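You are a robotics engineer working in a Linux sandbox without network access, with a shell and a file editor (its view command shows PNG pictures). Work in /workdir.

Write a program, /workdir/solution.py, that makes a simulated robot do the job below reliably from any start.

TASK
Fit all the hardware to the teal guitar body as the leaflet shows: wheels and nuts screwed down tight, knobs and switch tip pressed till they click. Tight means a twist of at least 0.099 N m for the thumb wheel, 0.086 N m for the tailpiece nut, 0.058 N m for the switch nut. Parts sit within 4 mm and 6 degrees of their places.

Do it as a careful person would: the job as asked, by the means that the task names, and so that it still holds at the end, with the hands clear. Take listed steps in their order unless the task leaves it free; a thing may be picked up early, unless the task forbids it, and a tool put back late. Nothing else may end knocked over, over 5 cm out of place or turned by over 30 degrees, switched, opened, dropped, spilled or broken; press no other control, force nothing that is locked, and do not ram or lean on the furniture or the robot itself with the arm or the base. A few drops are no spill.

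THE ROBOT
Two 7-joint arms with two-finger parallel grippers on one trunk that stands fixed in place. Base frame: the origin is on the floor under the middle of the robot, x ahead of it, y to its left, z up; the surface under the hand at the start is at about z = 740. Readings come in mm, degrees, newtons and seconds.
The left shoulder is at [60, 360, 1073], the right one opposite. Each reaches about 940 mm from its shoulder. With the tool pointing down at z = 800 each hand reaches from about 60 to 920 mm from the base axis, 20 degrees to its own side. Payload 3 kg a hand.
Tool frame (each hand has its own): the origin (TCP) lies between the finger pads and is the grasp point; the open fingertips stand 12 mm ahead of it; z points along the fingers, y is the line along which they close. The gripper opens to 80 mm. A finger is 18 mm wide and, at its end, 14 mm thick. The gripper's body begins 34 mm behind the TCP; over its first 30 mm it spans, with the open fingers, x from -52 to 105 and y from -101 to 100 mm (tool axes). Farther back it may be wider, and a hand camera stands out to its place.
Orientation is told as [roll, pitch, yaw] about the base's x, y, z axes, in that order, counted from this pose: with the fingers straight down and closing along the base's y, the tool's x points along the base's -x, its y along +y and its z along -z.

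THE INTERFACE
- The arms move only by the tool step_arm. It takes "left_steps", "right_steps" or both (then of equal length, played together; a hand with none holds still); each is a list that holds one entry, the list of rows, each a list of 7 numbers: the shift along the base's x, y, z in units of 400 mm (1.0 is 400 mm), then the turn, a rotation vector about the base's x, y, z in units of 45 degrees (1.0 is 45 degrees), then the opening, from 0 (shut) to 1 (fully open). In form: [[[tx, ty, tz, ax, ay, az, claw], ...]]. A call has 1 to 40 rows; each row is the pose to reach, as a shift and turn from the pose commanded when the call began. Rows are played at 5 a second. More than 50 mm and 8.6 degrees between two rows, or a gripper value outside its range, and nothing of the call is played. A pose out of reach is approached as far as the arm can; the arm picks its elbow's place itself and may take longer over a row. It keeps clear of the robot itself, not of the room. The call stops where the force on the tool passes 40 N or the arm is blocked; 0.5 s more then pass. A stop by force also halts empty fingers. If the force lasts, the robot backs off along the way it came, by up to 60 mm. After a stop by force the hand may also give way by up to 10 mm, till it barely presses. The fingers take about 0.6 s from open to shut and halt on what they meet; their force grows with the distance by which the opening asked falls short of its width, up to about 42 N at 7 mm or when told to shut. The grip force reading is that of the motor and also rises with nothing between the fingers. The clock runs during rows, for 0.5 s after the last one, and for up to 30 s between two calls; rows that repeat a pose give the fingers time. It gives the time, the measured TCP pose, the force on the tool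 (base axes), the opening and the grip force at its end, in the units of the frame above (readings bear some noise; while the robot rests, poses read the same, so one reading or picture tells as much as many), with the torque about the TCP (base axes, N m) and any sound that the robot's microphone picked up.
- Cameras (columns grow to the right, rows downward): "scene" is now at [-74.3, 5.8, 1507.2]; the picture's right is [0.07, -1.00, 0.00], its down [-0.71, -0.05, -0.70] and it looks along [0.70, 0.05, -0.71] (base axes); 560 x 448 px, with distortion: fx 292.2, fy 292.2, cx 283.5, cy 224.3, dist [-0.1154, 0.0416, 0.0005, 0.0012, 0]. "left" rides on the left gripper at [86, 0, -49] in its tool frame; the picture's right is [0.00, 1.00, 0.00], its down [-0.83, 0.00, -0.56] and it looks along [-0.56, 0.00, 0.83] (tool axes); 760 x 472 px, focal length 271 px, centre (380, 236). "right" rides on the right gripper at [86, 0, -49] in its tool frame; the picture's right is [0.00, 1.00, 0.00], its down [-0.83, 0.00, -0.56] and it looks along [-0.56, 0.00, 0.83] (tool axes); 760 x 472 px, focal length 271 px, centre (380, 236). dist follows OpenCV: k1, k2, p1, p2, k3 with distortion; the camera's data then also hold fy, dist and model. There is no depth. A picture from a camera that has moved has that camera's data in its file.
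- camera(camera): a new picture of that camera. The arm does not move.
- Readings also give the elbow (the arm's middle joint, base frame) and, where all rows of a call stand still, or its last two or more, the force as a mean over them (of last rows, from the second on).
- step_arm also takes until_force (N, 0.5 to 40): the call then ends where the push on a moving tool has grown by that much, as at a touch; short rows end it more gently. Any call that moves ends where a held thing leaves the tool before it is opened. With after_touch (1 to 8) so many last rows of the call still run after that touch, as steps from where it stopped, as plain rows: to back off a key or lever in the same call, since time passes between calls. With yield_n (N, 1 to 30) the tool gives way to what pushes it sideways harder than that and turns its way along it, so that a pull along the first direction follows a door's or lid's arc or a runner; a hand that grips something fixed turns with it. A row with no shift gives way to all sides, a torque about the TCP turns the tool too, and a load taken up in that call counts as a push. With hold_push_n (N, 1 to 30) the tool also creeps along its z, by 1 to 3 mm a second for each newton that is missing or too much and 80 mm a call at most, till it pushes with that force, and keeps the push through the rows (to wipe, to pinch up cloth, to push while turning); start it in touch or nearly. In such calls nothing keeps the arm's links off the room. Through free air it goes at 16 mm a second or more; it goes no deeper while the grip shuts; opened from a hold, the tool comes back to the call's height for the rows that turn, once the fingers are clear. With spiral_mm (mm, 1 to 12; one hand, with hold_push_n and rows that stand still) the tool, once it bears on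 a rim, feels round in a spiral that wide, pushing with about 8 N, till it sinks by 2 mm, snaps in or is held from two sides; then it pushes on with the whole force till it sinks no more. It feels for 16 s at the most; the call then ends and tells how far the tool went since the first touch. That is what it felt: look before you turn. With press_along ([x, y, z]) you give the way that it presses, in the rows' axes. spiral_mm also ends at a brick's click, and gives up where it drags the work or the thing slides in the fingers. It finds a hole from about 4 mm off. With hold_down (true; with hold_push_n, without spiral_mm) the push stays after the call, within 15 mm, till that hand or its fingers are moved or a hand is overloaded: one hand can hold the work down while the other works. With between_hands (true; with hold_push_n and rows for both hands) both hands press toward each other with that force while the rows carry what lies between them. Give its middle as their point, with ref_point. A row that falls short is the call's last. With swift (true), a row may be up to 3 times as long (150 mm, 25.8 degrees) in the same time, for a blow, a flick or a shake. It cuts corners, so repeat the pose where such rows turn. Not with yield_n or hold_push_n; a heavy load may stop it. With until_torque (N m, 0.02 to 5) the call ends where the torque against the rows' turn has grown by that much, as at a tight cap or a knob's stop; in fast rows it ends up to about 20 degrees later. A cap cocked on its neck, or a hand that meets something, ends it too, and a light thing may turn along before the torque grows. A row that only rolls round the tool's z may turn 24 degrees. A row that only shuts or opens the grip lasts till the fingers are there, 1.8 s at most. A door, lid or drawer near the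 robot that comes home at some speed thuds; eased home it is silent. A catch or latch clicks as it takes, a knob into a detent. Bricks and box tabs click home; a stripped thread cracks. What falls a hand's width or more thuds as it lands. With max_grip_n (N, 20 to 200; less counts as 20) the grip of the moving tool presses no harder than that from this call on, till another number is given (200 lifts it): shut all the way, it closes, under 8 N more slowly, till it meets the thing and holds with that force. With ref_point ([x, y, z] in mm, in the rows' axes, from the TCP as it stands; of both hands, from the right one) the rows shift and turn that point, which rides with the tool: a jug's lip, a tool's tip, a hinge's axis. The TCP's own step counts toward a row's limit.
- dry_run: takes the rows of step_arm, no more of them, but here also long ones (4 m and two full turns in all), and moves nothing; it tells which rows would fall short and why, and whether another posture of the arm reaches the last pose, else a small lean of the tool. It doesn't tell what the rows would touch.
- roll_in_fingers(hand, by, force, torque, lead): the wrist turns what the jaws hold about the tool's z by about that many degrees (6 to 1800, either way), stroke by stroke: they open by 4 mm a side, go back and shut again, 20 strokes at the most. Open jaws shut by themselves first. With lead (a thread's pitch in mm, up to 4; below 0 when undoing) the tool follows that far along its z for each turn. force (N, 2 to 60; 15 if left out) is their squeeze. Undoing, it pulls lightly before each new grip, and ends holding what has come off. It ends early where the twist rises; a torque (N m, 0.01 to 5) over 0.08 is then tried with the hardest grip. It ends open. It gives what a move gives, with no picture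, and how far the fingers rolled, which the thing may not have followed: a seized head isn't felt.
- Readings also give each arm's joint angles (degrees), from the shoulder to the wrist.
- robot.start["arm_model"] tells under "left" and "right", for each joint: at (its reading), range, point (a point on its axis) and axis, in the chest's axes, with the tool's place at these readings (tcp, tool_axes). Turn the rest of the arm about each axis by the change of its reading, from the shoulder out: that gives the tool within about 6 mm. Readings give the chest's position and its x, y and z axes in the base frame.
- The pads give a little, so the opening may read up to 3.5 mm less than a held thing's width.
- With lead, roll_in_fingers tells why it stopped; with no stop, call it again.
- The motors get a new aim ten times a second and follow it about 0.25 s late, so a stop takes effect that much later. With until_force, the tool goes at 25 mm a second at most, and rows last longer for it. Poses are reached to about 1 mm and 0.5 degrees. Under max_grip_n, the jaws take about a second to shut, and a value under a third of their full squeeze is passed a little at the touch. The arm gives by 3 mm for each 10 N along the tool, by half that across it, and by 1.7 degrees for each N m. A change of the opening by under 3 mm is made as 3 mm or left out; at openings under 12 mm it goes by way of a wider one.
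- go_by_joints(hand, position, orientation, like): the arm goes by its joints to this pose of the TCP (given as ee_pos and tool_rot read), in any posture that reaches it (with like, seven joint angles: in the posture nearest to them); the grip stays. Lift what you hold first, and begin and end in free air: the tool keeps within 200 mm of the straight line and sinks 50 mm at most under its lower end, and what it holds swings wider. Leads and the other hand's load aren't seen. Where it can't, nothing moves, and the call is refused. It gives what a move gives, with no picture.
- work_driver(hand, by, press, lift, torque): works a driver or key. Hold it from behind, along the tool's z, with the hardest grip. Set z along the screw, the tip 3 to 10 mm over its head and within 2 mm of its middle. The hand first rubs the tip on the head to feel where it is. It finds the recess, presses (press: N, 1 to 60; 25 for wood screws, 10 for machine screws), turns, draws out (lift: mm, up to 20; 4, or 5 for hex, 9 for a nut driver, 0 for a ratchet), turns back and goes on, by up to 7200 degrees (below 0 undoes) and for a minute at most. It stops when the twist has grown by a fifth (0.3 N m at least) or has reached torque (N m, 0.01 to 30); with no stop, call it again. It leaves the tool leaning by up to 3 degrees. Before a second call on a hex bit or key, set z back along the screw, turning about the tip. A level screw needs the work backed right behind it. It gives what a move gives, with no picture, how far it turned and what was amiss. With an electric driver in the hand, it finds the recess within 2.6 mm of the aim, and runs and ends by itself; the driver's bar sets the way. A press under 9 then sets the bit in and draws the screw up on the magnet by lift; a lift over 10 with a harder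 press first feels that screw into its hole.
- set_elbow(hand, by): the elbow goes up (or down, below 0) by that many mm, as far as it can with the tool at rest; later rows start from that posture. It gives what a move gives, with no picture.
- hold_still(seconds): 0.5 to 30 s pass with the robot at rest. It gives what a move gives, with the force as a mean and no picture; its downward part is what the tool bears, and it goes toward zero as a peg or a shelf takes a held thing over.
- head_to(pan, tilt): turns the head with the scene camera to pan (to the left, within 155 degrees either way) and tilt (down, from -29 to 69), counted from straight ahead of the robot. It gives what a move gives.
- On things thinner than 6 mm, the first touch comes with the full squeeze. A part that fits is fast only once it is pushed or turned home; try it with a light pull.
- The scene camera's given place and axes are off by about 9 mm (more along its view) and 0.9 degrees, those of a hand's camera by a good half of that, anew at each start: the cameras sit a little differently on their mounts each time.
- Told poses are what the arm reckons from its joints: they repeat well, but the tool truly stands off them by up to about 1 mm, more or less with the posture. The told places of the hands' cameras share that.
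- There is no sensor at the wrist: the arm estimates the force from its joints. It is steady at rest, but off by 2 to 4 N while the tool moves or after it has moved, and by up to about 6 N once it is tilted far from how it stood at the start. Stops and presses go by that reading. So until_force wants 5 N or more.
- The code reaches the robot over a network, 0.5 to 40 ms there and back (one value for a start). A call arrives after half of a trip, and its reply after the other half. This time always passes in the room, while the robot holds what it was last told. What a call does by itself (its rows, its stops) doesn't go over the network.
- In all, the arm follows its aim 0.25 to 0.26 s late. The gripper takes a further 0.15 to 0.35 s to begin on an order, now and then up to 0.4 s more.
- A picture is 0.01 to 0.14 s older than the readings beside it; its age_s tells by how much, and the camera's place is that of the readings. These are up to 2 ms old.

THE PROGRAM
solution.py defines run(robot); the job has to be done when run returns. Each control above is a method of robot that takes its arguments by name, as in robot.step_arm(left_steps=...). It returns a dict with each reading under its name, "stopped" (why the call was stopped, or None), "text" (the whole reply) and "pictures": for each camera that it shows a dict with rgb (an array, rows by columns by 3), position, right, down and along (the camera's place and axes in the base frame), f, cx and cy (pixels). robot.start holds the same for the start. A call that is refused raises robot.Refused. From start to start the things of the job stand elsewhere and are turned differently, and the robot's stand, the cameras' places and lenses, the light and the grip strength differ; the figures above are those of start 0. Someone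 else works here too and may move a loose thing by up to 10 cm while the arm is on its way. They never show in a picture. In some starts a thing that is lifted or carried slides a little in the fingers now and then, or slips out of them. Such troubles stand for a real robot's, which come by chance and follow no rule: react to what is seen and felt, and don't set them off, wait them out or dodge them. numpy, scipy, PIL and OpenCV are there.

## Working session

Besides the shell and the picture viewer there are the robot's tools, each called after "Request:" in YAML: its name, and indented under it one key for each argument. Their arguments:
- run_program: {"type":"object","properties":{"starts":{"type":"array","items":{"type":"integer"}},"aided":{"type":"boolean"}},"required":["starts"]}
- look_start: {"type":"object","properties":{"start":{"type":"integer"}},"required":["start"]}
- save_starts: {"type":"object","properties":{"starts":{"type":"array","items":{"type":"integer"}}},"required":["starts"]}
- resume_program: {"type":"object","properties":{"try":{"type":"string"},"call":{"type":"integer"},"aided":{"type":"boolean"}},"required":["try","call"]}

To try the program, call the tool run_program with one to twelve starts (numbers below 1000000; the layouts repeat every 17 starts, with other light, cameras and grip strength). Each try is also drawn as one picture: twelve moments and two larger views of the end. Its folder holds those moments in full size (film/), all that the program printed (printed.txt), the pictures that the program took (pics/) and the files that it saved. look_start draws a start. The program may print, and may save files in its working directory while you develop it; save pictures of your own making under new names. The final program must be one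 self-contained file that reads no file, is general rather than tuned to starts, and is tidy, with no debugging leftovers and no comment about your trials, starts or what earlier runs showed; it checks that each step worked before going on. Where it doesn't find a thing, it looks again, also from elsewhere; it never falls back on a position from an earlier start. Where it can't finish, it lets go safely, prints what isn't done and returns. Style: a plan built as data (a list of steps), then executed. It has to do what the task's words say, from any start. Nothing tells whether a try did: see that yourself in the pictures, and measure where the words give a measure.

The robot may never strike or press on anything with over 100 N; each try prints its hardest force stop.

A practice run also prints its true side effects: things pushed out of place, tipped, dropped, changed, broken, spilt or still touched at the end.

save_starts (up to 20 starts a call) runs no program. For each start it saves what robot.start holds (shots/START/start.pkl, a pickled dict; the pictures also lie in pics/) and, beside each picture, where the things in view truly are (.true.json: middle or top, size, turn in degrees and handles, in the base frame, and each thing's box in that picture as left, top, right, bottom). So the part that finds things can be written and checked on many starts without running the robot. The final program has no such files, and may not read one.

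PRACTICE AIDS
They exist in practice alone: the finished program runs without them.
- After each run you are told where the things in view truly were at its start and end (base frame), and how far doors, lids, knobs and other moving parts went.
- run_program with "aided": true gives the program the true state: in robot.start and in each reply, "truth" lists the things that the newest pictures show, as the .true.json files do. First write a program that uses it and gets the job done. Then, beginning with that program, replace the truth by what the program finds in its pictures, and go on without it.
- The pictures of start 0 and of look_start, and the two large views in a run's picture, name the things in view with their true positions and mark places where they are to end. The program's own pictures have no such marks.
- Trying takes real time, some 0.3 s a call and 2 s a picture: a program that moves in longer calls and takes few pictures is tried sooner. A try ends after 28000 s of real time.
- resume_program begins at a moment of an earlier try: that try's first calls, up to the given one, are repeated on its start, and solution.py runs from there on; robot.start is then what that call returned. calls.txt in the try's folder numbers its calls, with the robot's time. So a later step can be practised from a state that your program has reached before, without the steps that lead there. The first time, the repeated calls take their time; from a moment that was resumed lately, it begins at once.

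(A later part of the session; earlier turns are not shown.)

```bash
cd /workdir; cat src/00_head.py src/10_geometry.py src/20_model.py
```

```text
"""Fits the hardware to the guitar body as the leaflet shows.

Lengths are in mm, angles in degrees, forces in N and twists in N m.
"""
import contextlib
import copy
import functools
import itertools
from dataclasses import dataclass, field, replace

import cv2
import numpy as np
from scipy import ndimage
from scipy.interpolate import CubicSpline
from scipy.spatial.transform import Rotation

# ---------------------------------------------------------------------------------------------
# Poses and solids
# ---------------------------------------------------------------------------------------------


def pose(at=(0, 0, 0), yaw=0.0, pitch=0.0):
    """The 4 x 4 pose at a point, pitched about y and then turned about z."""
    cy, sy = np.cos(np.radians(yaw)), np.sin(np.radians(yaw))
    cp, sp = np.cos(np.radians(pitch)), np.sin(np.radians(pitch))
    return np.array([[cy * cp, -sy, cy * sp, at[0]], [sy * cp, cy, sy * sp, at[1]],
                     [-sp, 0, cp, at[2]], [0, 0, 0, 1.0]])


def nudge(step):
    """The pose of a shift and a rotation vector."""
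    result = pose(step[:3])
    result[:3, :3] = Rotation.from_rotvec(step[3:6], degrees=True).as_matrix()
    return result


def tool_pose(aim):
    """The tool's pose at an aim (x, y, z, yaw, pitch). A positive pitch raises the camera's side."""
    return pose(aim[:3], *aim[3:]) * (-1, 1, -1, 1)


def aim_of(tool):
    return np.r_[tool[:3, 3], heading(tool), np.degrees(np.arctan2(tool[2, 0], -tool[2, 2]))]


def between(aims, stride, swing):
    """The stations after the first aim, at most a stride and a swing apart, along straight legs."""
    stations = []
    for a, b in zip(aims, aims[1:]):
        count = int(max(np.linalg.norm((b - a)[:3]) / stride, np.linalg.norm((b - a)[3:]) / swing)) + 1
        stations += list(np.linspace(a, b, count + 1)[1:])
    return stations


def carry(frame, points):
    """Points given in a frame, told in its parent."""
    return np.asarray(points, float) @ frame[:3, :3].T + frame[:3, 3]


def within(frame, points):
    """Points given in a frame's parent, told in the frame."""
    return (np.asarray(points, float) - frame[:3, 3]) @ frame[:3, :3]


def heading(frame):
    return np.degrees(np.arctan2(-frame[0, 1], frame[1, 1]))


def wrap(angle, period=360.0):
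    return (angle + period / 2) % period - period / 2


def apart(a, b):
    """The level distance between two points."""
    return float(np.hypot(a[0] - b[0], a[1] - b[1]))


def line(a, b, spacing=3.0):
    """Points along a straight edge, and its direction at each."""
    a, b = np.asarray(a, float), np.asarray(b, float)
    length = np.linalg.norm(b - a)
    count = max(2, round(length / spacing))
    share = (np.arange(count)[:, None] + 0.5) / count
    return np.hstack([a + (b - a) * share, np.tile((b - a) / length, (count, 1))])


def circle(x, y, z, radius):
    turn = np.linspace(0, 2 * np.pi, max(10, round(2.6 * radius)), endpoint=False)
    cos, sin = np.cos(turn), np.sin(turn)
    return np.c_[x + radius * cos, y + radius * sin, z + 0 * cos, -sin, cos, 0 * cos]


def rectangle(x, y, z, length, width, spacing=3.0):
    corners = [(x + a * length / 2, y + b * width / 2, z) for a, b in ((-1, -1), (1, -1), (1, 1), (-1, 1))]
    return np.vstack([line(corners[i - 1], corners[i], spacing) for i in range(4)])


def loop(corners, spacing=2.5):
    """Points evenly spread round a closed polygon, and its direction at each."""
    sides = np.roll(corners, -1, axis=0) - corners
    lengths = np.linalg.norm(sides, axis=1)
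    starts = np.cumsum(lengths) - lengths
    stations = np.arange(spacing / 2, lengths.sum(), spacing)
    side = np.searchsorted(starts, stations, side='right') - 1
    ways = sides[side] / lengths[side, None]
    return np.hstack([corners[side] + ways * (stations - starts[side])[:, None], ways])


def moved(frame, edges):
    """Edge points (place and direction) given in a frame, told in its parent."""
    return np.hstack([carry(frame, edges[:, :3]), edges[:, 3:] @ frame[:3, :3].T])


class Solid:
    """A box (size along x, y and z) or a drum (diameter, height) that stands on its frame.

    From the height `shoulder` up it narrows, by `inset` all round. Marks are edges on its top.
    A box may have a `window` (size along x and y) right through it.
    """

    def __init__(self, size, frame=None, shoulder=0.0, inset=0.0, marks=(), window=None):
        self.size, self.shoulder, self.inset, self.window = size, shoulder, inset, window
        self.marks = [rectangle(0, 0, size[-1], *window)] if window else marks
        self.frame = np.eye(4) if frame is None else frame
        self.round, self.height = len(size) == 2, size[-1]
        self.half = np.array([size[0], size[-2], size[-1]]) / 2

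    def placed(self, frame):
        result = copy.copy(self)
        result.frame = frame @ self.frame
        return result

    def rim(self, z, inset=0.0):
        x, y = self.half[:2] - inset
        return circle(0, 0, z, x) if self.round else rectangle(0, 0, z, 2 * x, 2 * y)

    def corners(self):
        turn = np.linspace(0, 2 * np.pi, 32, endpoint=False)
        unit = np.c_[np.cos(turn), np.sin(turn)] if self.round else np.array([(1, 1), (1, -1), (-1, 1), (-1, -1)])
        return np.vstack([np.c_[unit * (self.half[:2] - inset), np.full(len(unit), z)]
                          for z, inset in ((0, 0), (self.shoulder, 0), (self.height, self.inset))])

    def edges(self, eye):
        """The edges seen from the eye: the outline, the creases within it and the marks."""
        eye = within(self.frame, eye)
        sight = (0, 0, self.half[2]) - eye
        sight /= np.linalg.norm(sight)
        corners = self.corners()
        flat = (corners - eye) / ((corners - eye) @ sight)[:, None] @ np.linalg.svd(sight[None])[2][1:].T
        hull = corners[cv2.convexHull(flat.astype(np.float32), returnPoints=False)[:, 0]]
        creases, marks = np.zeros((2, 0, 6))
        for z, inset, seen, extra in ((0, 0, eye[2] < 0, ()), (self.height, self.inset, eye[2] > self.height, self.marks)):
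            if seen:
                rim = self.rim(z, inset)
                creases = rim[rim[:, 4] * (eye[0] - rim[:, 0]) > rim[:, 3] * (eye[1] - rim[:, 1])]
                marks = np.vstack([marks, *extra])
        return [moved(self.frame, edges) for edges in (loop(hull), creases, marks)]

    def hides(self, points, eye, margin=-0.3):
        """Which of the points lie behind or within the solid, grown by the margin."""
        start = within(self.frame, points) - [0, 0, self.half[2]]
        way = within(self.frame, eye) - [0, 0, self.half[2]] - start
        way = np.where(np.abs(way) < 1e-9, 1e-9, way)
        half = self.half + margin
        ends = np.sort([(-half - start) / way, (half - start) / way], axis=0)
        enter, leave = np.maximum(ends[0].max(1), 0), np.minimum(ends[1].min(1), 1)
        hidden = enter < leave
        if self.round:
            nearest = np.clip(-(start * way)[:, :2].sum(1) / (way[:, :2] ** 2).sum(1), enter, leave)
            hidden &= np.linalg.norm((start + nearest[:, None] * way)[:, :2], axis=1) < half[0]
        return hidden

    def distance(self, points):
        """How far the points are from the solid; negative within it."""
        local = np.abs(within(self.frame, points) - [0, 0, self.half[2]])
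        if self.round:
            return outside_by(np.c_[np.hypot(local[:, 0], local[:, 1]), local[:, 2]] - self.half[1:])
        if self.window:
            return np.maximum(outside_by(local - self.half), -outside_by(local[:, :2] - np.divide(self.window, 2)))
        return outside_by(local - self.half)

    def core(self):
        """Points just within its outer edges."""
        return np.vstack([self.rim(z, 2)[:, :3] for z in (0.1 * self.height, 0.9 * self.height)])

    def surface(self, spacing):
        """Points spread over its faces."""
        axes = [np.linspace(-half, half, int(2 * half / spacing) + 2) for half in self.half]
        points = np.stack(np.meshgrid(*axes), -1).reshape(-1, 3)
        points = points[np.isclose(np.abs(points), self.half).any(1)]
        if self.round:
            points[:, :2] *= (np.abs(points[:, :2]).max(1) / (np.hypot(*points[:, :2].T) + 1e-9))[:, None]
        return carry(self.frame, points + (0, 0, self.half[2]))


def outside_by(beyond):
    """The signed distances of points that lie by these amounts beyond faces at right angles."""
    return np.linalg.norm(np.maximum(beyond, 0), axis=1) + np.minimum(beyond.max(1), 0)


def span(x, y, z):
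    """The box between the given bounds."""
    return Solid((abs(x[1] - x[0]), abs(y[1] - y[0]), abs(z[1] - z[0])), pose((np.mean(x), np.mean(y), min(z))))


def unhidden(edges, eye, solids, margin=-0.3):
    for solid in solids:
        edges = edges[~solid.hides(edges[:, :3], eye, margin)]
    return edges


# ---------------------------------------------------------------------------------------------
# The robot's hand, the body and the hardware
# ---------------------------------------------------------------------------------------------

TABLE, BODY_TOP = 740.0, 782.0
HAND_CAMERA = np.array([[0, -0.8273, -0.5618, 86], [1, 0, 0, 0], [0, -0.5618, 0.8273, -49], [0, 0, 0, 1]])
MOUNT_SPREAD = (3, 3, 3, 0.5, 0.5, 0.5)
EDGE_STRENGTH = 0.4
FINGERTIP, FINGER_WIDTH = 12.2, 18.0
PALM = [span((-23, 23), (-101, 101), (-95, -37)), span((-52, -23), (-18, 18), (-88, -45)),
        span((23, 85), (-8, 8), (-88, -58)), span((-12, 12), (-12, 12), (-25, 0)).placed(HAND_CAMERA),
        span((-28, 28), (-95, 95), (-160, -95)), Solid((92, 188), pose((0, 0, -292)))]


def finger_solids(gap, tip=10.0):
    return [span((-9, 9), (side * (gap / 2 + inner), side * (gap / 2 + outer)), z) for side in (1, -1)
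            for inner, outer, z in ((0, 14, (-6, tip)), (8, 22, (-16, -6)), (0, 26, (-40, -16)))]


@functools.lru_cache(maxsize=None)
def hand_points(gap):
    """Points spread over the hand, in the tool's frame."""
    return np.vstack([solid.surface(6) for solid in finger_solids(gap, FINGERTIP)]
                     + [solid.surface(10) for solid in PALM])


def fingers_below(pitch):
    """How far the fingers reach below the TCP."""
    return FINGERTIP * np.cos(np.radians(pitch)) + FINGER_WIDTH / 2 * abs(np.sin(np.radians(pitch)))


def pad_edges(gap):
    """The edges of the dark finger pads that the hand's camera sees, in the tool's frame."""
    lines = (((8.8, 9.35, 7), (8.8, 9.35, -4)), ((8.8, 2, 9.45), (8.8, 13, 9.45)),
             ((8.8, 1.5, -5.7), (8.8, 7.5, -5.7)), ((-8.8, 1.5, -5.7), (-8.8, 7, -5.7)),
             ((6, 8.1, -6), (-6, 8.1, -6)))
    return np.vstack([line(*[(x, side * (gap / 2 + y), z) for x, y, z in ends], spacing=1.5)
                      for side in (1, -1) for ends in lines])


# The body's frame lies on its top face, in the middle of the bridge cavity, with x toward the neck.
POSTS, STUDS, SWITCH = ((-55, 37), (-55, -37)), ((-107, 41), (-107, -41)), (125, 86)
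INNER_SHAFTS, OUTER_SHAFTS = ((-33, -96), (-111, -88)), ((-76.6, -124.7), (-151, -100))
CONTOUR = np.array([
    (179.5, 28.5), (175.0, 50.0), (180.5, 73.2), (192.8, 87.8), (196.6, 98.7), (187.4, 114.2),
    (161.0, 119.0), (124.8, 118.7), (92.5, 109.8), (63.0, 103.3), (33.2, 108.9), (-6.7, 124.8),
    (-47.0, 139.1), (-87.0, 147.3), (-126.8, 140.4), (-155.5, 124.5), (-175.2, 90.4), (-184.9, 50.2),
    (-187.8, 0.0), (-184.8, -50.1), (-175.4, -90.4), (-156.2, -126.4), (-127.1, -143.2), (-87.0, -149.8),
    (-47.0, -141.2), (-7.2, -126.4), (32.9, -109.8), (63.0, -102.6), (92.6, -109.0), (129.0, -114.3),
    (156.8, -109.7), (170.3, -94.1), (161.5, -73.8), (157.5, -58.0), (165.9, -42.7), (175.5, -27.7)])
RECESSES = np.vstack([rectangle(0, 0, 0, 40, 72), rectangle(82, 0, 0, 40, 72), line((125, -25, 0), (125, 25, 0)),
                      line((125, 27, 0), (170, 27, 0)), line((125, -27, 0), (170, -27, 0))])
POCKETS = [span((-20, 20), (-36, 36), (-16, 40)), span((62, 102), (-36, 36), (-16, 40)), span((125, 209), (-27, 27), (-16, 40))]
BULK = [span(x, y, (TABLE - BODY_TOP, -1.5)) for x, y in (
    ((-180, -20), (-120, 115)), ((20, 62), (-36, 36)), ((102, 125), (-36, 36)), ((-20, 160), (36, 105)), ((-20, 160), (-105, -36)))]
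FITTINGS = [Solid(size, pose((*at, 0))) for places, sizes in (
    (POSTS, ((12, 2.5), (5, 26))), (STUDS, ((16, 2.5), (8, 24))), ((SWITCH,), ((12, 11), (3.6, 28))),
    (INNER_SHAFTS + OUTER_SHAFTS, ((12, 2.5), (5.7, 14)))) for at in places for size in sizes]


def smooth_contour():
    run_length = np.r_[0, np.cumsum(np.linalg.norm(np.diff(CONTOUR, axis=0), axis=1))]
    spline, stations = CubicSpline(run_length, np.c_[CONTOUR, np.full(len(CONTOUR), -1.6)]), np.arange(0, run_length[-1], 7)
    return np.hstack([spline(stations), spline(stations, 1)])


OUTLINE = smooth_contour()
OFF_OUTLINE = np.array([[-cv2.pointPolygonTest(OUTLINE[:, :2].astype(np.float32), (x, y), True)
                         for y in range(-300, 301, 4)] for x in range(-300, 301, 4)])

# The leaflet's frame lies on the table under the middle of its lower edge. It leans back by 30 degrees.
LEAFLET_FACE = pose((0, 0, 6), pitch=30)
LEAFLET_EDGES = moved(LEAFLET_FACE, np.vstack(
    [line((0, -202, z), (0, 202, z), 12) for z in (0, 96, 183, 271, 297)]
    + [line((0, y, z), (0, y, 271), 8) for y, z in ((-210, 0), (-101, 96), (0, 8), (101, 96), (210, 0))]))

# The ways a colour may look, as bounds on log ratios to the surroundings. Gold tops may glare white.
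COLOURS = {
    'black': [{'darkest': (-9, -0.45), 'warmth': (-9, 0.15)}],
    'gold': [{'warmth': (0.3, 9), 'redness': (-9, 0.25)},
             {'top': (0.25, 9), 'darkest': (-0.45, 9), 'top warmth': (-9, 0.05)}],
    'cream': [{'top': (0.12, 9), 'warmth': (-9, 0.27)}],
    'chrome': [{'top': (-0.45, 9), 'warmth': (-9, 0.17)}],
    'orange': [{'redness': (0.38, 9)}]}


@dataclass(frozen=True, eq=False)
class Kind:
    """A kind of part. Its frame lies in the middle of its underside, with y along its length.

    `hold` is the TCP's height over its underside, `stand` the height of the stand that it may
    lie on, and `tilt` the way it is laid out: upright (0), on its side (90) or upside down (180).
    `spots` (x, y, z, radius) are a blind hole or poles, which tell its top from its underside.
    """
    name: str
    solid: Solid
    colour: str
    hold: float = 13.0
    stand: float = 0.0
    tilt: int = 0
    spots: tuple = ()

    @property
    def long(self):
        """Whether it is too long to go between the fingers lengthwise."""
        return self.solid.size[-2] > 72

    @property
    def may_tip(self):
        """Whether it can come to lie on its side, and be righted from there."""
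        return not self.long and self.solid.height > 4

    def extent(self, tilt):
        """Its size along x, y and z when it is tipped about y."""
        return 2 * self.solid.half[::-1 if tilt == 90 else 1]

    def rest(self, tilt):
        """Its frame when it is tipped about y, in the level frame under its middle."""
        return pose((0, 0, self.extent(tilt)[2] / 2), pitch=tilt) @ pose((0, 0, -self.solid.height / 2))

    def lying(self, tilt, at=(0, 0, 0), yaw=0.0):
        return Part(self, pose(at, yaw) @ self.rest(tilt), tilt)


def pierced(size, radius, places=((0, 0),), **shape):
    return Solid(size, marks=[circle(x, y, size[-1], radius) for x, y in places], **shape)


POLES = list(itertools.product((-9, 9), np.linspace(-25, 25, 6)))
POLE_SPOTS = tuple((x, y, 30, 2.4) for x, y in POLES)
KNOB = Solid((24.5, 16), shoulder=7, inset=1.1)
TAILPIECE = Kind('tailpiece', pierced((17.8, 103.7, 11.8), 4.75, ((0, -41), (0, 41))), 'gold')
BRIDGE = Kind('bridge', pierced((14, 91.7, 9.5), 3.2, ((0, -37), (0, 37))), 'gold')
BLACK_PICKUP = Kind('black pickup', pierced((37.3, 69.3, 30), 2.4, POLES, shoulder=29, inset=0.8), 'black', 31,
                    spots=POLE_SPOTS)
GOLD_PICKUP = Kind('gold pickup', Solid((37.3, 69.3, 30), shoulder=29, inset=0.8), 'gold', 31, spots=POLE_SPOTS)
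PICKUP_RING = Kind('pickup ring', Solid((49.3, 89.3, 8), window=(40, 72)), 'cream', 14.5)
WHEEL = Kind('thumb wheel', pierced((21.6, 8), 2.8), 'gold')
TAILPIECE_NUT = Kind('tailpiece nut', pierced((21.6, 10.7), 4.3), 'black')
SWITCH_RING = Kind('switch ring', pierced((36, 2), 6.55), 'cream', 8, stand=18)
SWITCH_NUT = Kind('switch nut', pierced((20, 8), 6.2), 'chrome')
SWITCH_TIP = Kind('switch tip', Solid((12, 18), shoulder=14.5, inset=2), 'orange', tilt=90, spots=((0, 0, 0, 2.1),))
CREAM_KNOB = Kind('cream knob', KNOB, 'cream', 16, spots=((0, 0, 0, 3.1),))
BLACK_KNOB = Kind('black knob', KNOB, 'black', 16, spots=((0, 0, 0, 3.1),))
KINDS = (TAILPIECE, BRIDGE, BLACK_PICKUP, GOLD_PICKUP, PICKUP_RING, WHEEL, TAILPIECE_NUT, SWITCH_RING,
         SWITCH_NUT, SWITCH_TIP, CREAM_KNOB, BLACK_KNOB)


@dataclass(frozen=True, eq=False)
class Step:
    """Puts a part at its place on the body, and screws or presses it home if that is asked.

    The heights are of the part's underside over the body's top: where it meets what it goes
    over or into (`entry`), where it comes to rest by itself (`start`) and where it is home (`seat`).
    """
    kind: Kind
    place: tuple
    entry: float
    start: float
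    seat: float
    finish: str = 'rest'
    lead: float = 0.0
    tight: float = 0.0

    def frame(self, height, yaw=0.0):
        return pose((*self.place, height), yaw)


PLAN = [
    Step(TAILPIECE, (-107, 0), 24, 3, 3),
    *(Step(WHEEL, post, 26, 7.4, 2.5, 'screw', lead=0.8, tight=0.099) for post in POSTS),
    Step(BRIDGE, (-55, 0), 26, 10.5, 10.5),
    *(Step(TAILPIECE_NUT, stud, 24, 22.2, 14.7, 'screw', lead=1.25, tight=0.086) for stud in STUDS),
    Step(BLACK_PICKUP, (0, 0), 0, -16, -16),
    Step(GOLD_PICKUP, (82, 0), 0, -16, -16),
    Step(PICKUP_RING, (0, 0), 14, 0, 0),
    Step(PICKUP_RING, (82, 0), 14, 0, 0),
    Step(SWITCH_RING, SWITCH, 11, 0, 0),
    Step(SWITCH_NUT, SWITCH, 11, 8, 2, 'screw', lead=1.0, tight=0.058),
    Step(SWITCH_TIP, SWITCH, 28, 23.5, 16.5, 'press'),
    *(Step(CREAM_KNOB, shaft, 15, 4.5, 3, 'press') for shaft in INNER_SHAFTS),
    *(Step(BLACK_KNOB, shaft, 15, 4.5, 3, 'press') for shaft in OUTER_SHAFTS)]
```

```bash
cd /workdir; cat src/30_view.py src/40_find.py
```

```text
# ---------------------------------------------------------------------------------------------
# Pictures, and fitting edges to them
# ---------------------------------------------------------------------------------------------


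def is_teal(tones):
    return tones[..., 1:].min(-1) - tones[..., 0] > 0.25


class View:
    """A picture with its camera's pose. A hand's picture also knows the tool's pose and opening."""

    def __init__(self, picture, tcp=None, gap=0.0, mount=np.zeros(6)):
        self.picture, self.gap = picture, gap
        self.camera = pose(picture['position'])
        self.camera[:3, :3] = np.transpose([picture['right'], picture['down'], picture['along']])
        self.blinds = []
        if tcp is not None:
            self.tool = self.camera @ np.linalg.inv(HAND_CAMERA)
            self.tool[:3, 3] = tcp
            self.blinds = [solid.placed(self.tool) for solid in finger_solids(gap)]
            self.remount(mount)
        self.tones = np.log(np.asarray(picture['rgb'], np.float32) + 12)

    def remount(self, mount):
        self.camera = self.tool @ HAND_CAMERA @ nudge(mount)

    def structure(self):
        """The picture's structure tensor, which tells the strength and the direction of its edges."""
        bright = cv2.GaussianBlur(np.exp(self.tones / 2), (0, 0), 0.7)
        du, dv = (cv2.Sobel(bright, -1, *order, scale=1 / 8) for order in ((1, 0), (0, 1)))
        return cv2.GaussianBlur(np.dstack([(du * du).sum(2), (du * dv).sum(2), (dv * dv).sum(2)]), (0, 0), 0.8)

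    def teal(self):
        return is_teal(cv2.GaussianBlur(self.tones, (0, 0), 0.8))

    def edge_gaps(self):
        """For each of twelve directions across an edge, how far each pixel is from such an edge."""
        uu, uv, vv = np.moveaxis(self.structure, 2, 0)
        across, strength = np.arctan2(2 * uv, uu - vv) / 2, np.sqrt(np.hypot(uu - vv, 2 * uv))
        pixels, step = np.dstack(np.indices(across.shape)[::-1]), np.dstack([np.cos(across), np.sin(across)])
        ridge = strength >= np.maximum(*(self.sample(pixels + k * step, strength) for k in (1, -1))).clip(EDGE_STRENGTH)
        return np.array([cv2.distanceTransform(np.uint8(~ridge | (np.abs(wrap(across - way, np.pi)) > np.pi / 14)),
                                               cv2.DIST_L2, 3) for way in np.arange(12) * np.pi / 12])

    @property
    def eye(self):
        return self.camera[:3, 3]

    def project(self, points):
        local = within(self.camera, points)
        flat = local[..., :2] / np.maximum(local[..., 2:], 1e-3)
        if 'dist' in self.picture:
            square = (flat ** 2).sum(-1, keepdims=True)
            flat = flat * (1 + self.picture['dist'][0] * square + self.picture['dist'][1] * square ** 2)
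        focal = self.picture['f'], self.picture.get('fy', self.picture['f'])
        return np.clip(flat * focal + (self.picture['cx'] - 0.5, self.picture['cy'] - 0.5), -1e4, 1e4)

    def frames(self, points):
        """Which of the points lie within the picture."""
        pixels = self.project(points)
        return ((pixels > 4) & (pixels < np.array(self.tones.shape[1::-1]) - 5)).all(-1)

    def shows(self, points):
        """Which of the points lie within the picture, clear of the fingers and what they hold."""
        seen = self.frames(points)
        for solid in self.blinds:
            seen &= ~solid.hides(points, self.eye, 1.5)
        return seen

    def sample(self, pixels, image=None):
        """The log colours (or the values of another image) at an array of rows of pixels."""
        return cv2.remap(self.tones if image is None else image, pixels.astype(np.float32), None,
                         cv2.INTER_LINEAR, borderMode=cv2.BORDER_REPLICATE)

    def across(self, edges):
        """The pixels of edge points, and the unit normals of the edges there."""
        pixels = self.project(edges[:, :3])
        along = self.project(edges[:, :3] + 0.05 * edges[:, 3:]) - pixels
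        return pixels, along[:, ::-1] * (-1, 1) / (np.linalg.norm(along, axis=1, keepdims=True) + 1e-12)

    def find_edges(self, pixels, normals, reach):
        """For each pixel, the offset along its normal to the likeliest edge, and that edge's strength."""
        offsets = np.arange(-reach - 2, reach + 2.01, 0.25)
        probes = pixels[:, None] + offsets[:, None] * normals[:, None]
        along = normals[:, None, ::-1] * (-1, 1)
        profile = np.sqrt(np.exp(np.mean([self.sample(probes + k * along) for k in (-1, 0, 1)], axis=0)))
        slope = np.linalg.norm(ndimage.gaussian_filter1d(profile, 2.5, axis=1, order=1), axis=2) * 4
        before, middle, after, offsets = slope[:, :-2], slope[:, 1:-1], slope[:, 2:], offsets[1:-1]
        peaks = (middle > before) & (middle >= after) & (np.abs(offsets) <= reach)
        best = np.arange(len(pixels)), (peaks * np.sqrt(middle) * np.exp(-0.5 * (offsets / reach) ** 2)).argmax(1)
        shift = 0.5 * (before - after)[best] / ((before - 2 * middle + after)[best] - 1e-9)
        return offsets[best[1]] + 0.25 * np.clip(shift, -1, 1), middle[best] * peaks[best]

    def nearness(self, points, ways, slack):
        """For rows of edge points and their directions, how near each row comes to edges that run like that."""
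        pixels = self.project(points)
        du, dv = np.moveaxis(self.project(points + ways) - pixels, 2, 0)
        u, v = np.moveaxis(np.round(pixels).astype(int) % self.tones.shape[1::-1], 2, 0)
        gaps = self.edge_gaps[np.round(np.arctan2(du, -dv) * 12 / np.pi).astype(int) % 12, v, u]
        return (self.frames(points) / (1 + (gaps / slack) ** 2)).mean(1)

    def support(self, edges, slack=1.3):
        """For each edge point, how clearly the picture shows an edge there, from 0 to 1."""
        if not len(edges):
            return np.zeros(0)
        offset, strength = self.find_edges(*self.across(edges), 2.0)
        return np.clip(strength / EDGE_STRENGTH - 0.25, 0, 1) * np.exp(-0.5 * (offset / slack) ** 2)


def fit_edges(sightings, spread, reaches):
    """Finds the parameters, near zero and of the given spread, that lay edges best on pictures.

    sightings(x) lists (view, edges, place); place(x) sets the view's camera and gives the edges' frame.
    """
    x, weights = np.zeros(len(spread)), 1 / np.square(spread)
    for reach in reaches:
        normal_matrix, pull = np.diag(weights), -weights * x
        for view, edges, place in sightings(x):
            if len(edges) < 3:
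                continue
            shifted = [view.project(carry(place(x + step), edges[:, :3])) for step in 0.01 * np.eye(len(x))]
            pixels, normals = view.across(moved(place(x), edges))
            slopes = ((np.array(shifted) - pixels) * normals).sum(2).T / 0.01
            offset, strength = view.find_edges(pixels, normals, reach)
            trust = np.clip(strength / EDGE_STRENGTH - 0.25, 0, 1.5) / (1 + (offset / (0.25 * reach + 0.15)) ** 2)
            normal_matrix += slopes.T @ (slopes * trust[:, None])
            pull += slopes.T @ (trust * offset)
        x = x + np.linalg.solve(normal_matrix, pull)
    return x


# ---------------------------------------------------------------------------------------------
# Finding things
# ---------------------------------------------------------------------------------------------


def level_grid(centre, half, cell, z):
    x, y = (np.arange(c - h, c + h + cell / 2, cell) for c, h in zip(centre, np.broadcast_to(half, 2)))
    return np.stack(np.meshgrid(x, y, [z], indexing='ij'), -1)[:, :, 0]


def edge_responses(view, grid):
    """For each of eight directions, how clearly an edge runs that way at each point of a level grid."""
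    pixels = view.project(grid).astype(np.float32)
    uu, uv, vv = np.moveaxis(view.sample(pixels, view.structure), 2, 0)
    per_x, per_y = np.gradient(pixels, axis=(0, 1))
    seen, responses = view.frames(grid), []
    for turn in np.arange(8, dtype=np.float32) * np.pi / 8:
        u, v = np.moveaxis(per_x * np.cos(turn) + per_y * np.sin(turn), 2, 0)
        along = np.abs(uu * u * u + 2 * uv * u * v + vv * v * v) / (u * u + v * v + 1e-9)
        response = (np.sqrt(np.abs(uu + vv - along)) - 1.3 * np.sqrt(along)) / EDGE_STRENGTH
        responses.append(np.where(seen, np.clip(response, 0, 1), 0.2).astype(np.float32))
    return responses


def match_level(view, edges, centre, half, z, yaws, cell):
    """Slides level edges over the plane at z. Gives the grid, and per cell the best score and its yaw."""
    border = int(np.linalg.norm(edges[:, :2], axis=1).max() / cell) + 2
    grid = level_grid(centre, np.asarray(half) + border * cell, cell, z)
    responses = {height: edge_responses(view, grid + (0, 0, height)) for height in set(edges[:, 2])}
    grid = grid[border:-border, border:-border]
    best, best_yaw = np.zeros((2, *grid.shape[:2]), np.float32)
    for yaw in yaws:
        turned, score = moved(pose(yaw=yaw), edges), np.zeros_like(best)
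        ways = np.round(np.arctan2(turned[:, 4], turned[:, 3]) * 8 / np.pi).astype(int) % 8
        for (i, j), height, way in zip(np.round(turned[:, :2] / cell).astype(int) + border, edges[:, 2], ways):
            score += responses[height][way][i:i + score.shape[0], j:j + score.shape[1]]
        best_yaw[score > best] = yaw
        best = np.maximum(best, score)
    return grid, best / len(edges), best_yaw


def shifted(frame, x):
    """The frame moved by x, y and z, and turned about its own upright by the yaw."""
    result = pose(yaw=x[3]) @ frame
    result[:3, 3] = frame[:3, 3] + x[:3]
    return result


def spot_teal(view):
    """Roughly where the body lies: the middle of the largest teal patch on the plane of its top."""
    grid = level_grid((600, 0), (450, 700), 5, BODY_TOP)
    teal = is_teal(view.sample(view.project(grid))) & view.frames(grid)
    labels, count = ndimage.label(ndimage.binary_opening(teal, iterations=2))
    areas = np.bincount(labels.ravel())[1:] * 25
    return grid[labels == areas.argmax() + 1].mean(0) if count and areas.max() > 25000 else None


class Body:
    """The guitar body. `parts` are the solids of the parts that are fitted, `doubtful` of one that may be."""

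    def __init__(self, frame):
        self.frame, self.parts, self.doubtful = frame, {}, []

    @property
    def solids(self):
        """What stands on its top."""
        return [solid.placed(self.frame) for solid in (*FITTINGS, *self.parts.values())]

    @property
    def bulk(self):
        return [solid.placed(self.frame) for solid in BULK]

    def pocket_at(self, point):
        """The pocket that the point lies in or over, or None."""
        pockets = (pocket.placed(self.frame) for pocket in POCKETS)
        return next((pocket for pocket in pockets if pocket.distance(point[None])[0] < 0), None)

    def room(self, points):
        """How far the points are from its wood. Room over its top and its pockets' floors counts tenfold."""
        rooms = [outside_by(np.c_[self.off_outline(points), 10 * (points[:, 2] - BODY_TOP)])]
        for pocket in POCKETS:
            local = within(self.frame @ pocket.frame, points)
            rooms.append(np.c_[pocket.half[:2] - np.abs(local[:, :2]), 10 * local[:, 2]].min(1))
        return np.max(rooms, axis=0)

    def relief(self):
        """The height of its wood and of what stands on it, on a grid of 2 mm in its own frame."""
        grid = level_grid((0, 0), 300, 2, 0)
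        points = grid.reshape(-1, 3)
        heights = np.where(self.off_outline(carry(self.frame, points)) < 0, 0, TABLE - BODY_TOP)
        for pocket in POCKETS:
            heights[pocket.distance(points) < 0] = pocket.frame[2, 3]
        for solid in (*FITTINGS, *self.parts.values()):
            under = solid.distance(points + (0, 0, solid.frame[2, 3] + solid.half[2])) < -0.9
            heights[under] = np.maximum(heights[under], solid.frame[2, 3] + solid.height)
        return heights.reshape(grid.shape[:2])

    def off_outline(self, points):
        """How far the points lie outside its outline, seen from above."""
        cells = (within(self.frame, points)[:, :2] + 300) / 4
        return ndimage.map_coordinates(OFF_OUTLINE, cells.T, order=1, mode='nearest')

    def covered(self, view):
        """An image that is 1 where the view ought to show its bare top and doesn't, and 0 elsewhere."""
        bare = np.zeros(view.tones.shape[:2], np.float32)
        cv2.fillPoly(bare, [view.project(carry(self.frame, OUTLINE[:, :3])).astype(np.int32)], 1)
        shapes = [carry(solid.frame, solid.corners()) for solid in self.solids + view.blinds]
        shapes += [carry(self.frame @ pocket.frame, pocket.rim(-pocket.frame[2, 3])[:, :3]) for pocket in POCKETS]
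        for shape in shapes:
            cv2.fillConvexPoly(bare, cv2.convexHull(view.project(shape).astype(np.int32)), 0)
        return cv2.erode(bare, np.ones((5, 5))) * ~view.teal

    def edges(self, view, frame):
        """The edges of the body and of the round parts on it that the view would show, were it at that frame."""
        eye = within(frame, view.eye)
        far = OUTLINE[:, 4] * (eye[0] - OUTLINE[:, 0]) + 10 < OUTLINE[:, 3] * (eye[1] - OUTLINE[:, 1])
        own = np.vstack([RECESSES, OUTLINE[far]] + [solid.edges(eye)[0] for solid in FITTINGS])
        parts = [*self.parts.values(), *self.doubtful]
        edges = np.vstack([unhidden(own, eye, parts, 1.5)]
                          + [solid.edges(eye)[0][::2] for solid in self.parts.values() if solid.round])
        edges = edges[view.shows(carry(frame, edges[:, :3]))]
        return unhidden(edges, eye, FITTINGS + parts)

    def track(self, view, guess):
        """The frame near the guess that fits the view, and the share of its edges found there."""
        fits = []
        for offset in ((0, 0), (4, 0), (-4, 0), (0, 4), (0, -4)):
            start = guess @ pose((*offset, 0))
            place = functools.partial(shifted, start)
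            frame = place(fit_edges(lambda x: [(view, self.edges(view, place(x)), place)],
                                    (5, 5, 0.3, 3), (8, 6, 4, 3, 2, 1.5)))
            support = view.support(moved(frame, self.edges(view, frame)))
            fits.append((frame, support.sum() / max(len(support), 60)))
            if fits[-1][1] > 0.7:
                break
        return max(fits, key=lambda fit: fit[1])

    def search(self, view, centre, half, yaws):
        """The best frame in a square of the plane and among the yaws, and the share of its edges found."""
        grid, score, yaw = match_level(view, np.vstack([RECESSES[::2], OUTLINE]), centre, half, BODY_TOP, yaws, 2.0)
        best = np.unravel_index(score.argmax(), score.shape)
        return self.track(view, pose(grid[best], yaw[best]))


def pad_sightings(views, mount):
    for view in views:
        def on_tool(x, view=view):
            view.remount(mount + x[:6])
            return view.tool
        yield view, pad_edges(view.gap), on_tool


def mount_from_pads(views):
    """How a camera sits on its mount, from where it sees the dark pads beside the white fingers."""
    shifts = np.array(list(itertools.product(range(-14, 15), range(-14, 15), range(-26, 27, 2))), float)
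    pairs = [((8.8, 11.8, z), (8.8, 6.5, z), 0.7) for z in (7, 2, -3)]
    pairs += [((x, 11, -8), (x, 5, -6), 0.7) for x in (4, -4)]
    pairs += [((8.8, y, 12), (8.8, y, 7.5), 0.3) for y in (4, 7)]
    score = 0
    for view, side, (light, dark, cap) in itertools.product(views, (1, -1), pairs):
        local = within(HAND_CAMERA, (np.array([light, dark]) + (0, view.gap / 2, 0)) * (1, side, 1))
        local = local[:, None] - shifts
        pixels = local[..., :2] / local[..., 2:] * view.picture['f'] + (view.picture['cx'], view.picture['cy'])
        step = -np.diff(view.sample(pixels - 0.5).mean(2), axis=0)[0]
        score = score + np.minimum(step if cap > 0.5 else np.abs(step), cap)
    mount = np.r_[shifts[np.argmax(score)], 0, 0, 0]
    return mount + fit_edges(lambda x: pad_sightings(views, mount), MOUNT_SPREAD, (5, 4, 3, 2, 2))


def calibrate(views, body, mount):
    """Refines a camera's mount on the pads and the body. Gives it, and the share of edges found."""
    def sightings(x):
        yield from pad_sightings(views, mount)
        for view in views:
            def on_body(x, view=view):
                view.remount(mount + x[:6])
                return shifted(body.frame, x[6:])
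            yield view, body.edges(view, on_body(x))[::2], on_body
    x = fit_edges(sightings, MOUNT_SPREAD + (4, 4, 0.6, 2), (12, 10, 8, 6, 5, 4, 3, 2, 1.5, 1.5))
    share = min(view.support(moved(place(x), edges)).mean() for view, edges, place in sightings(x))
    body.frame = shifted(body.frame, x[6:])
    return mount + x[:6], share
```

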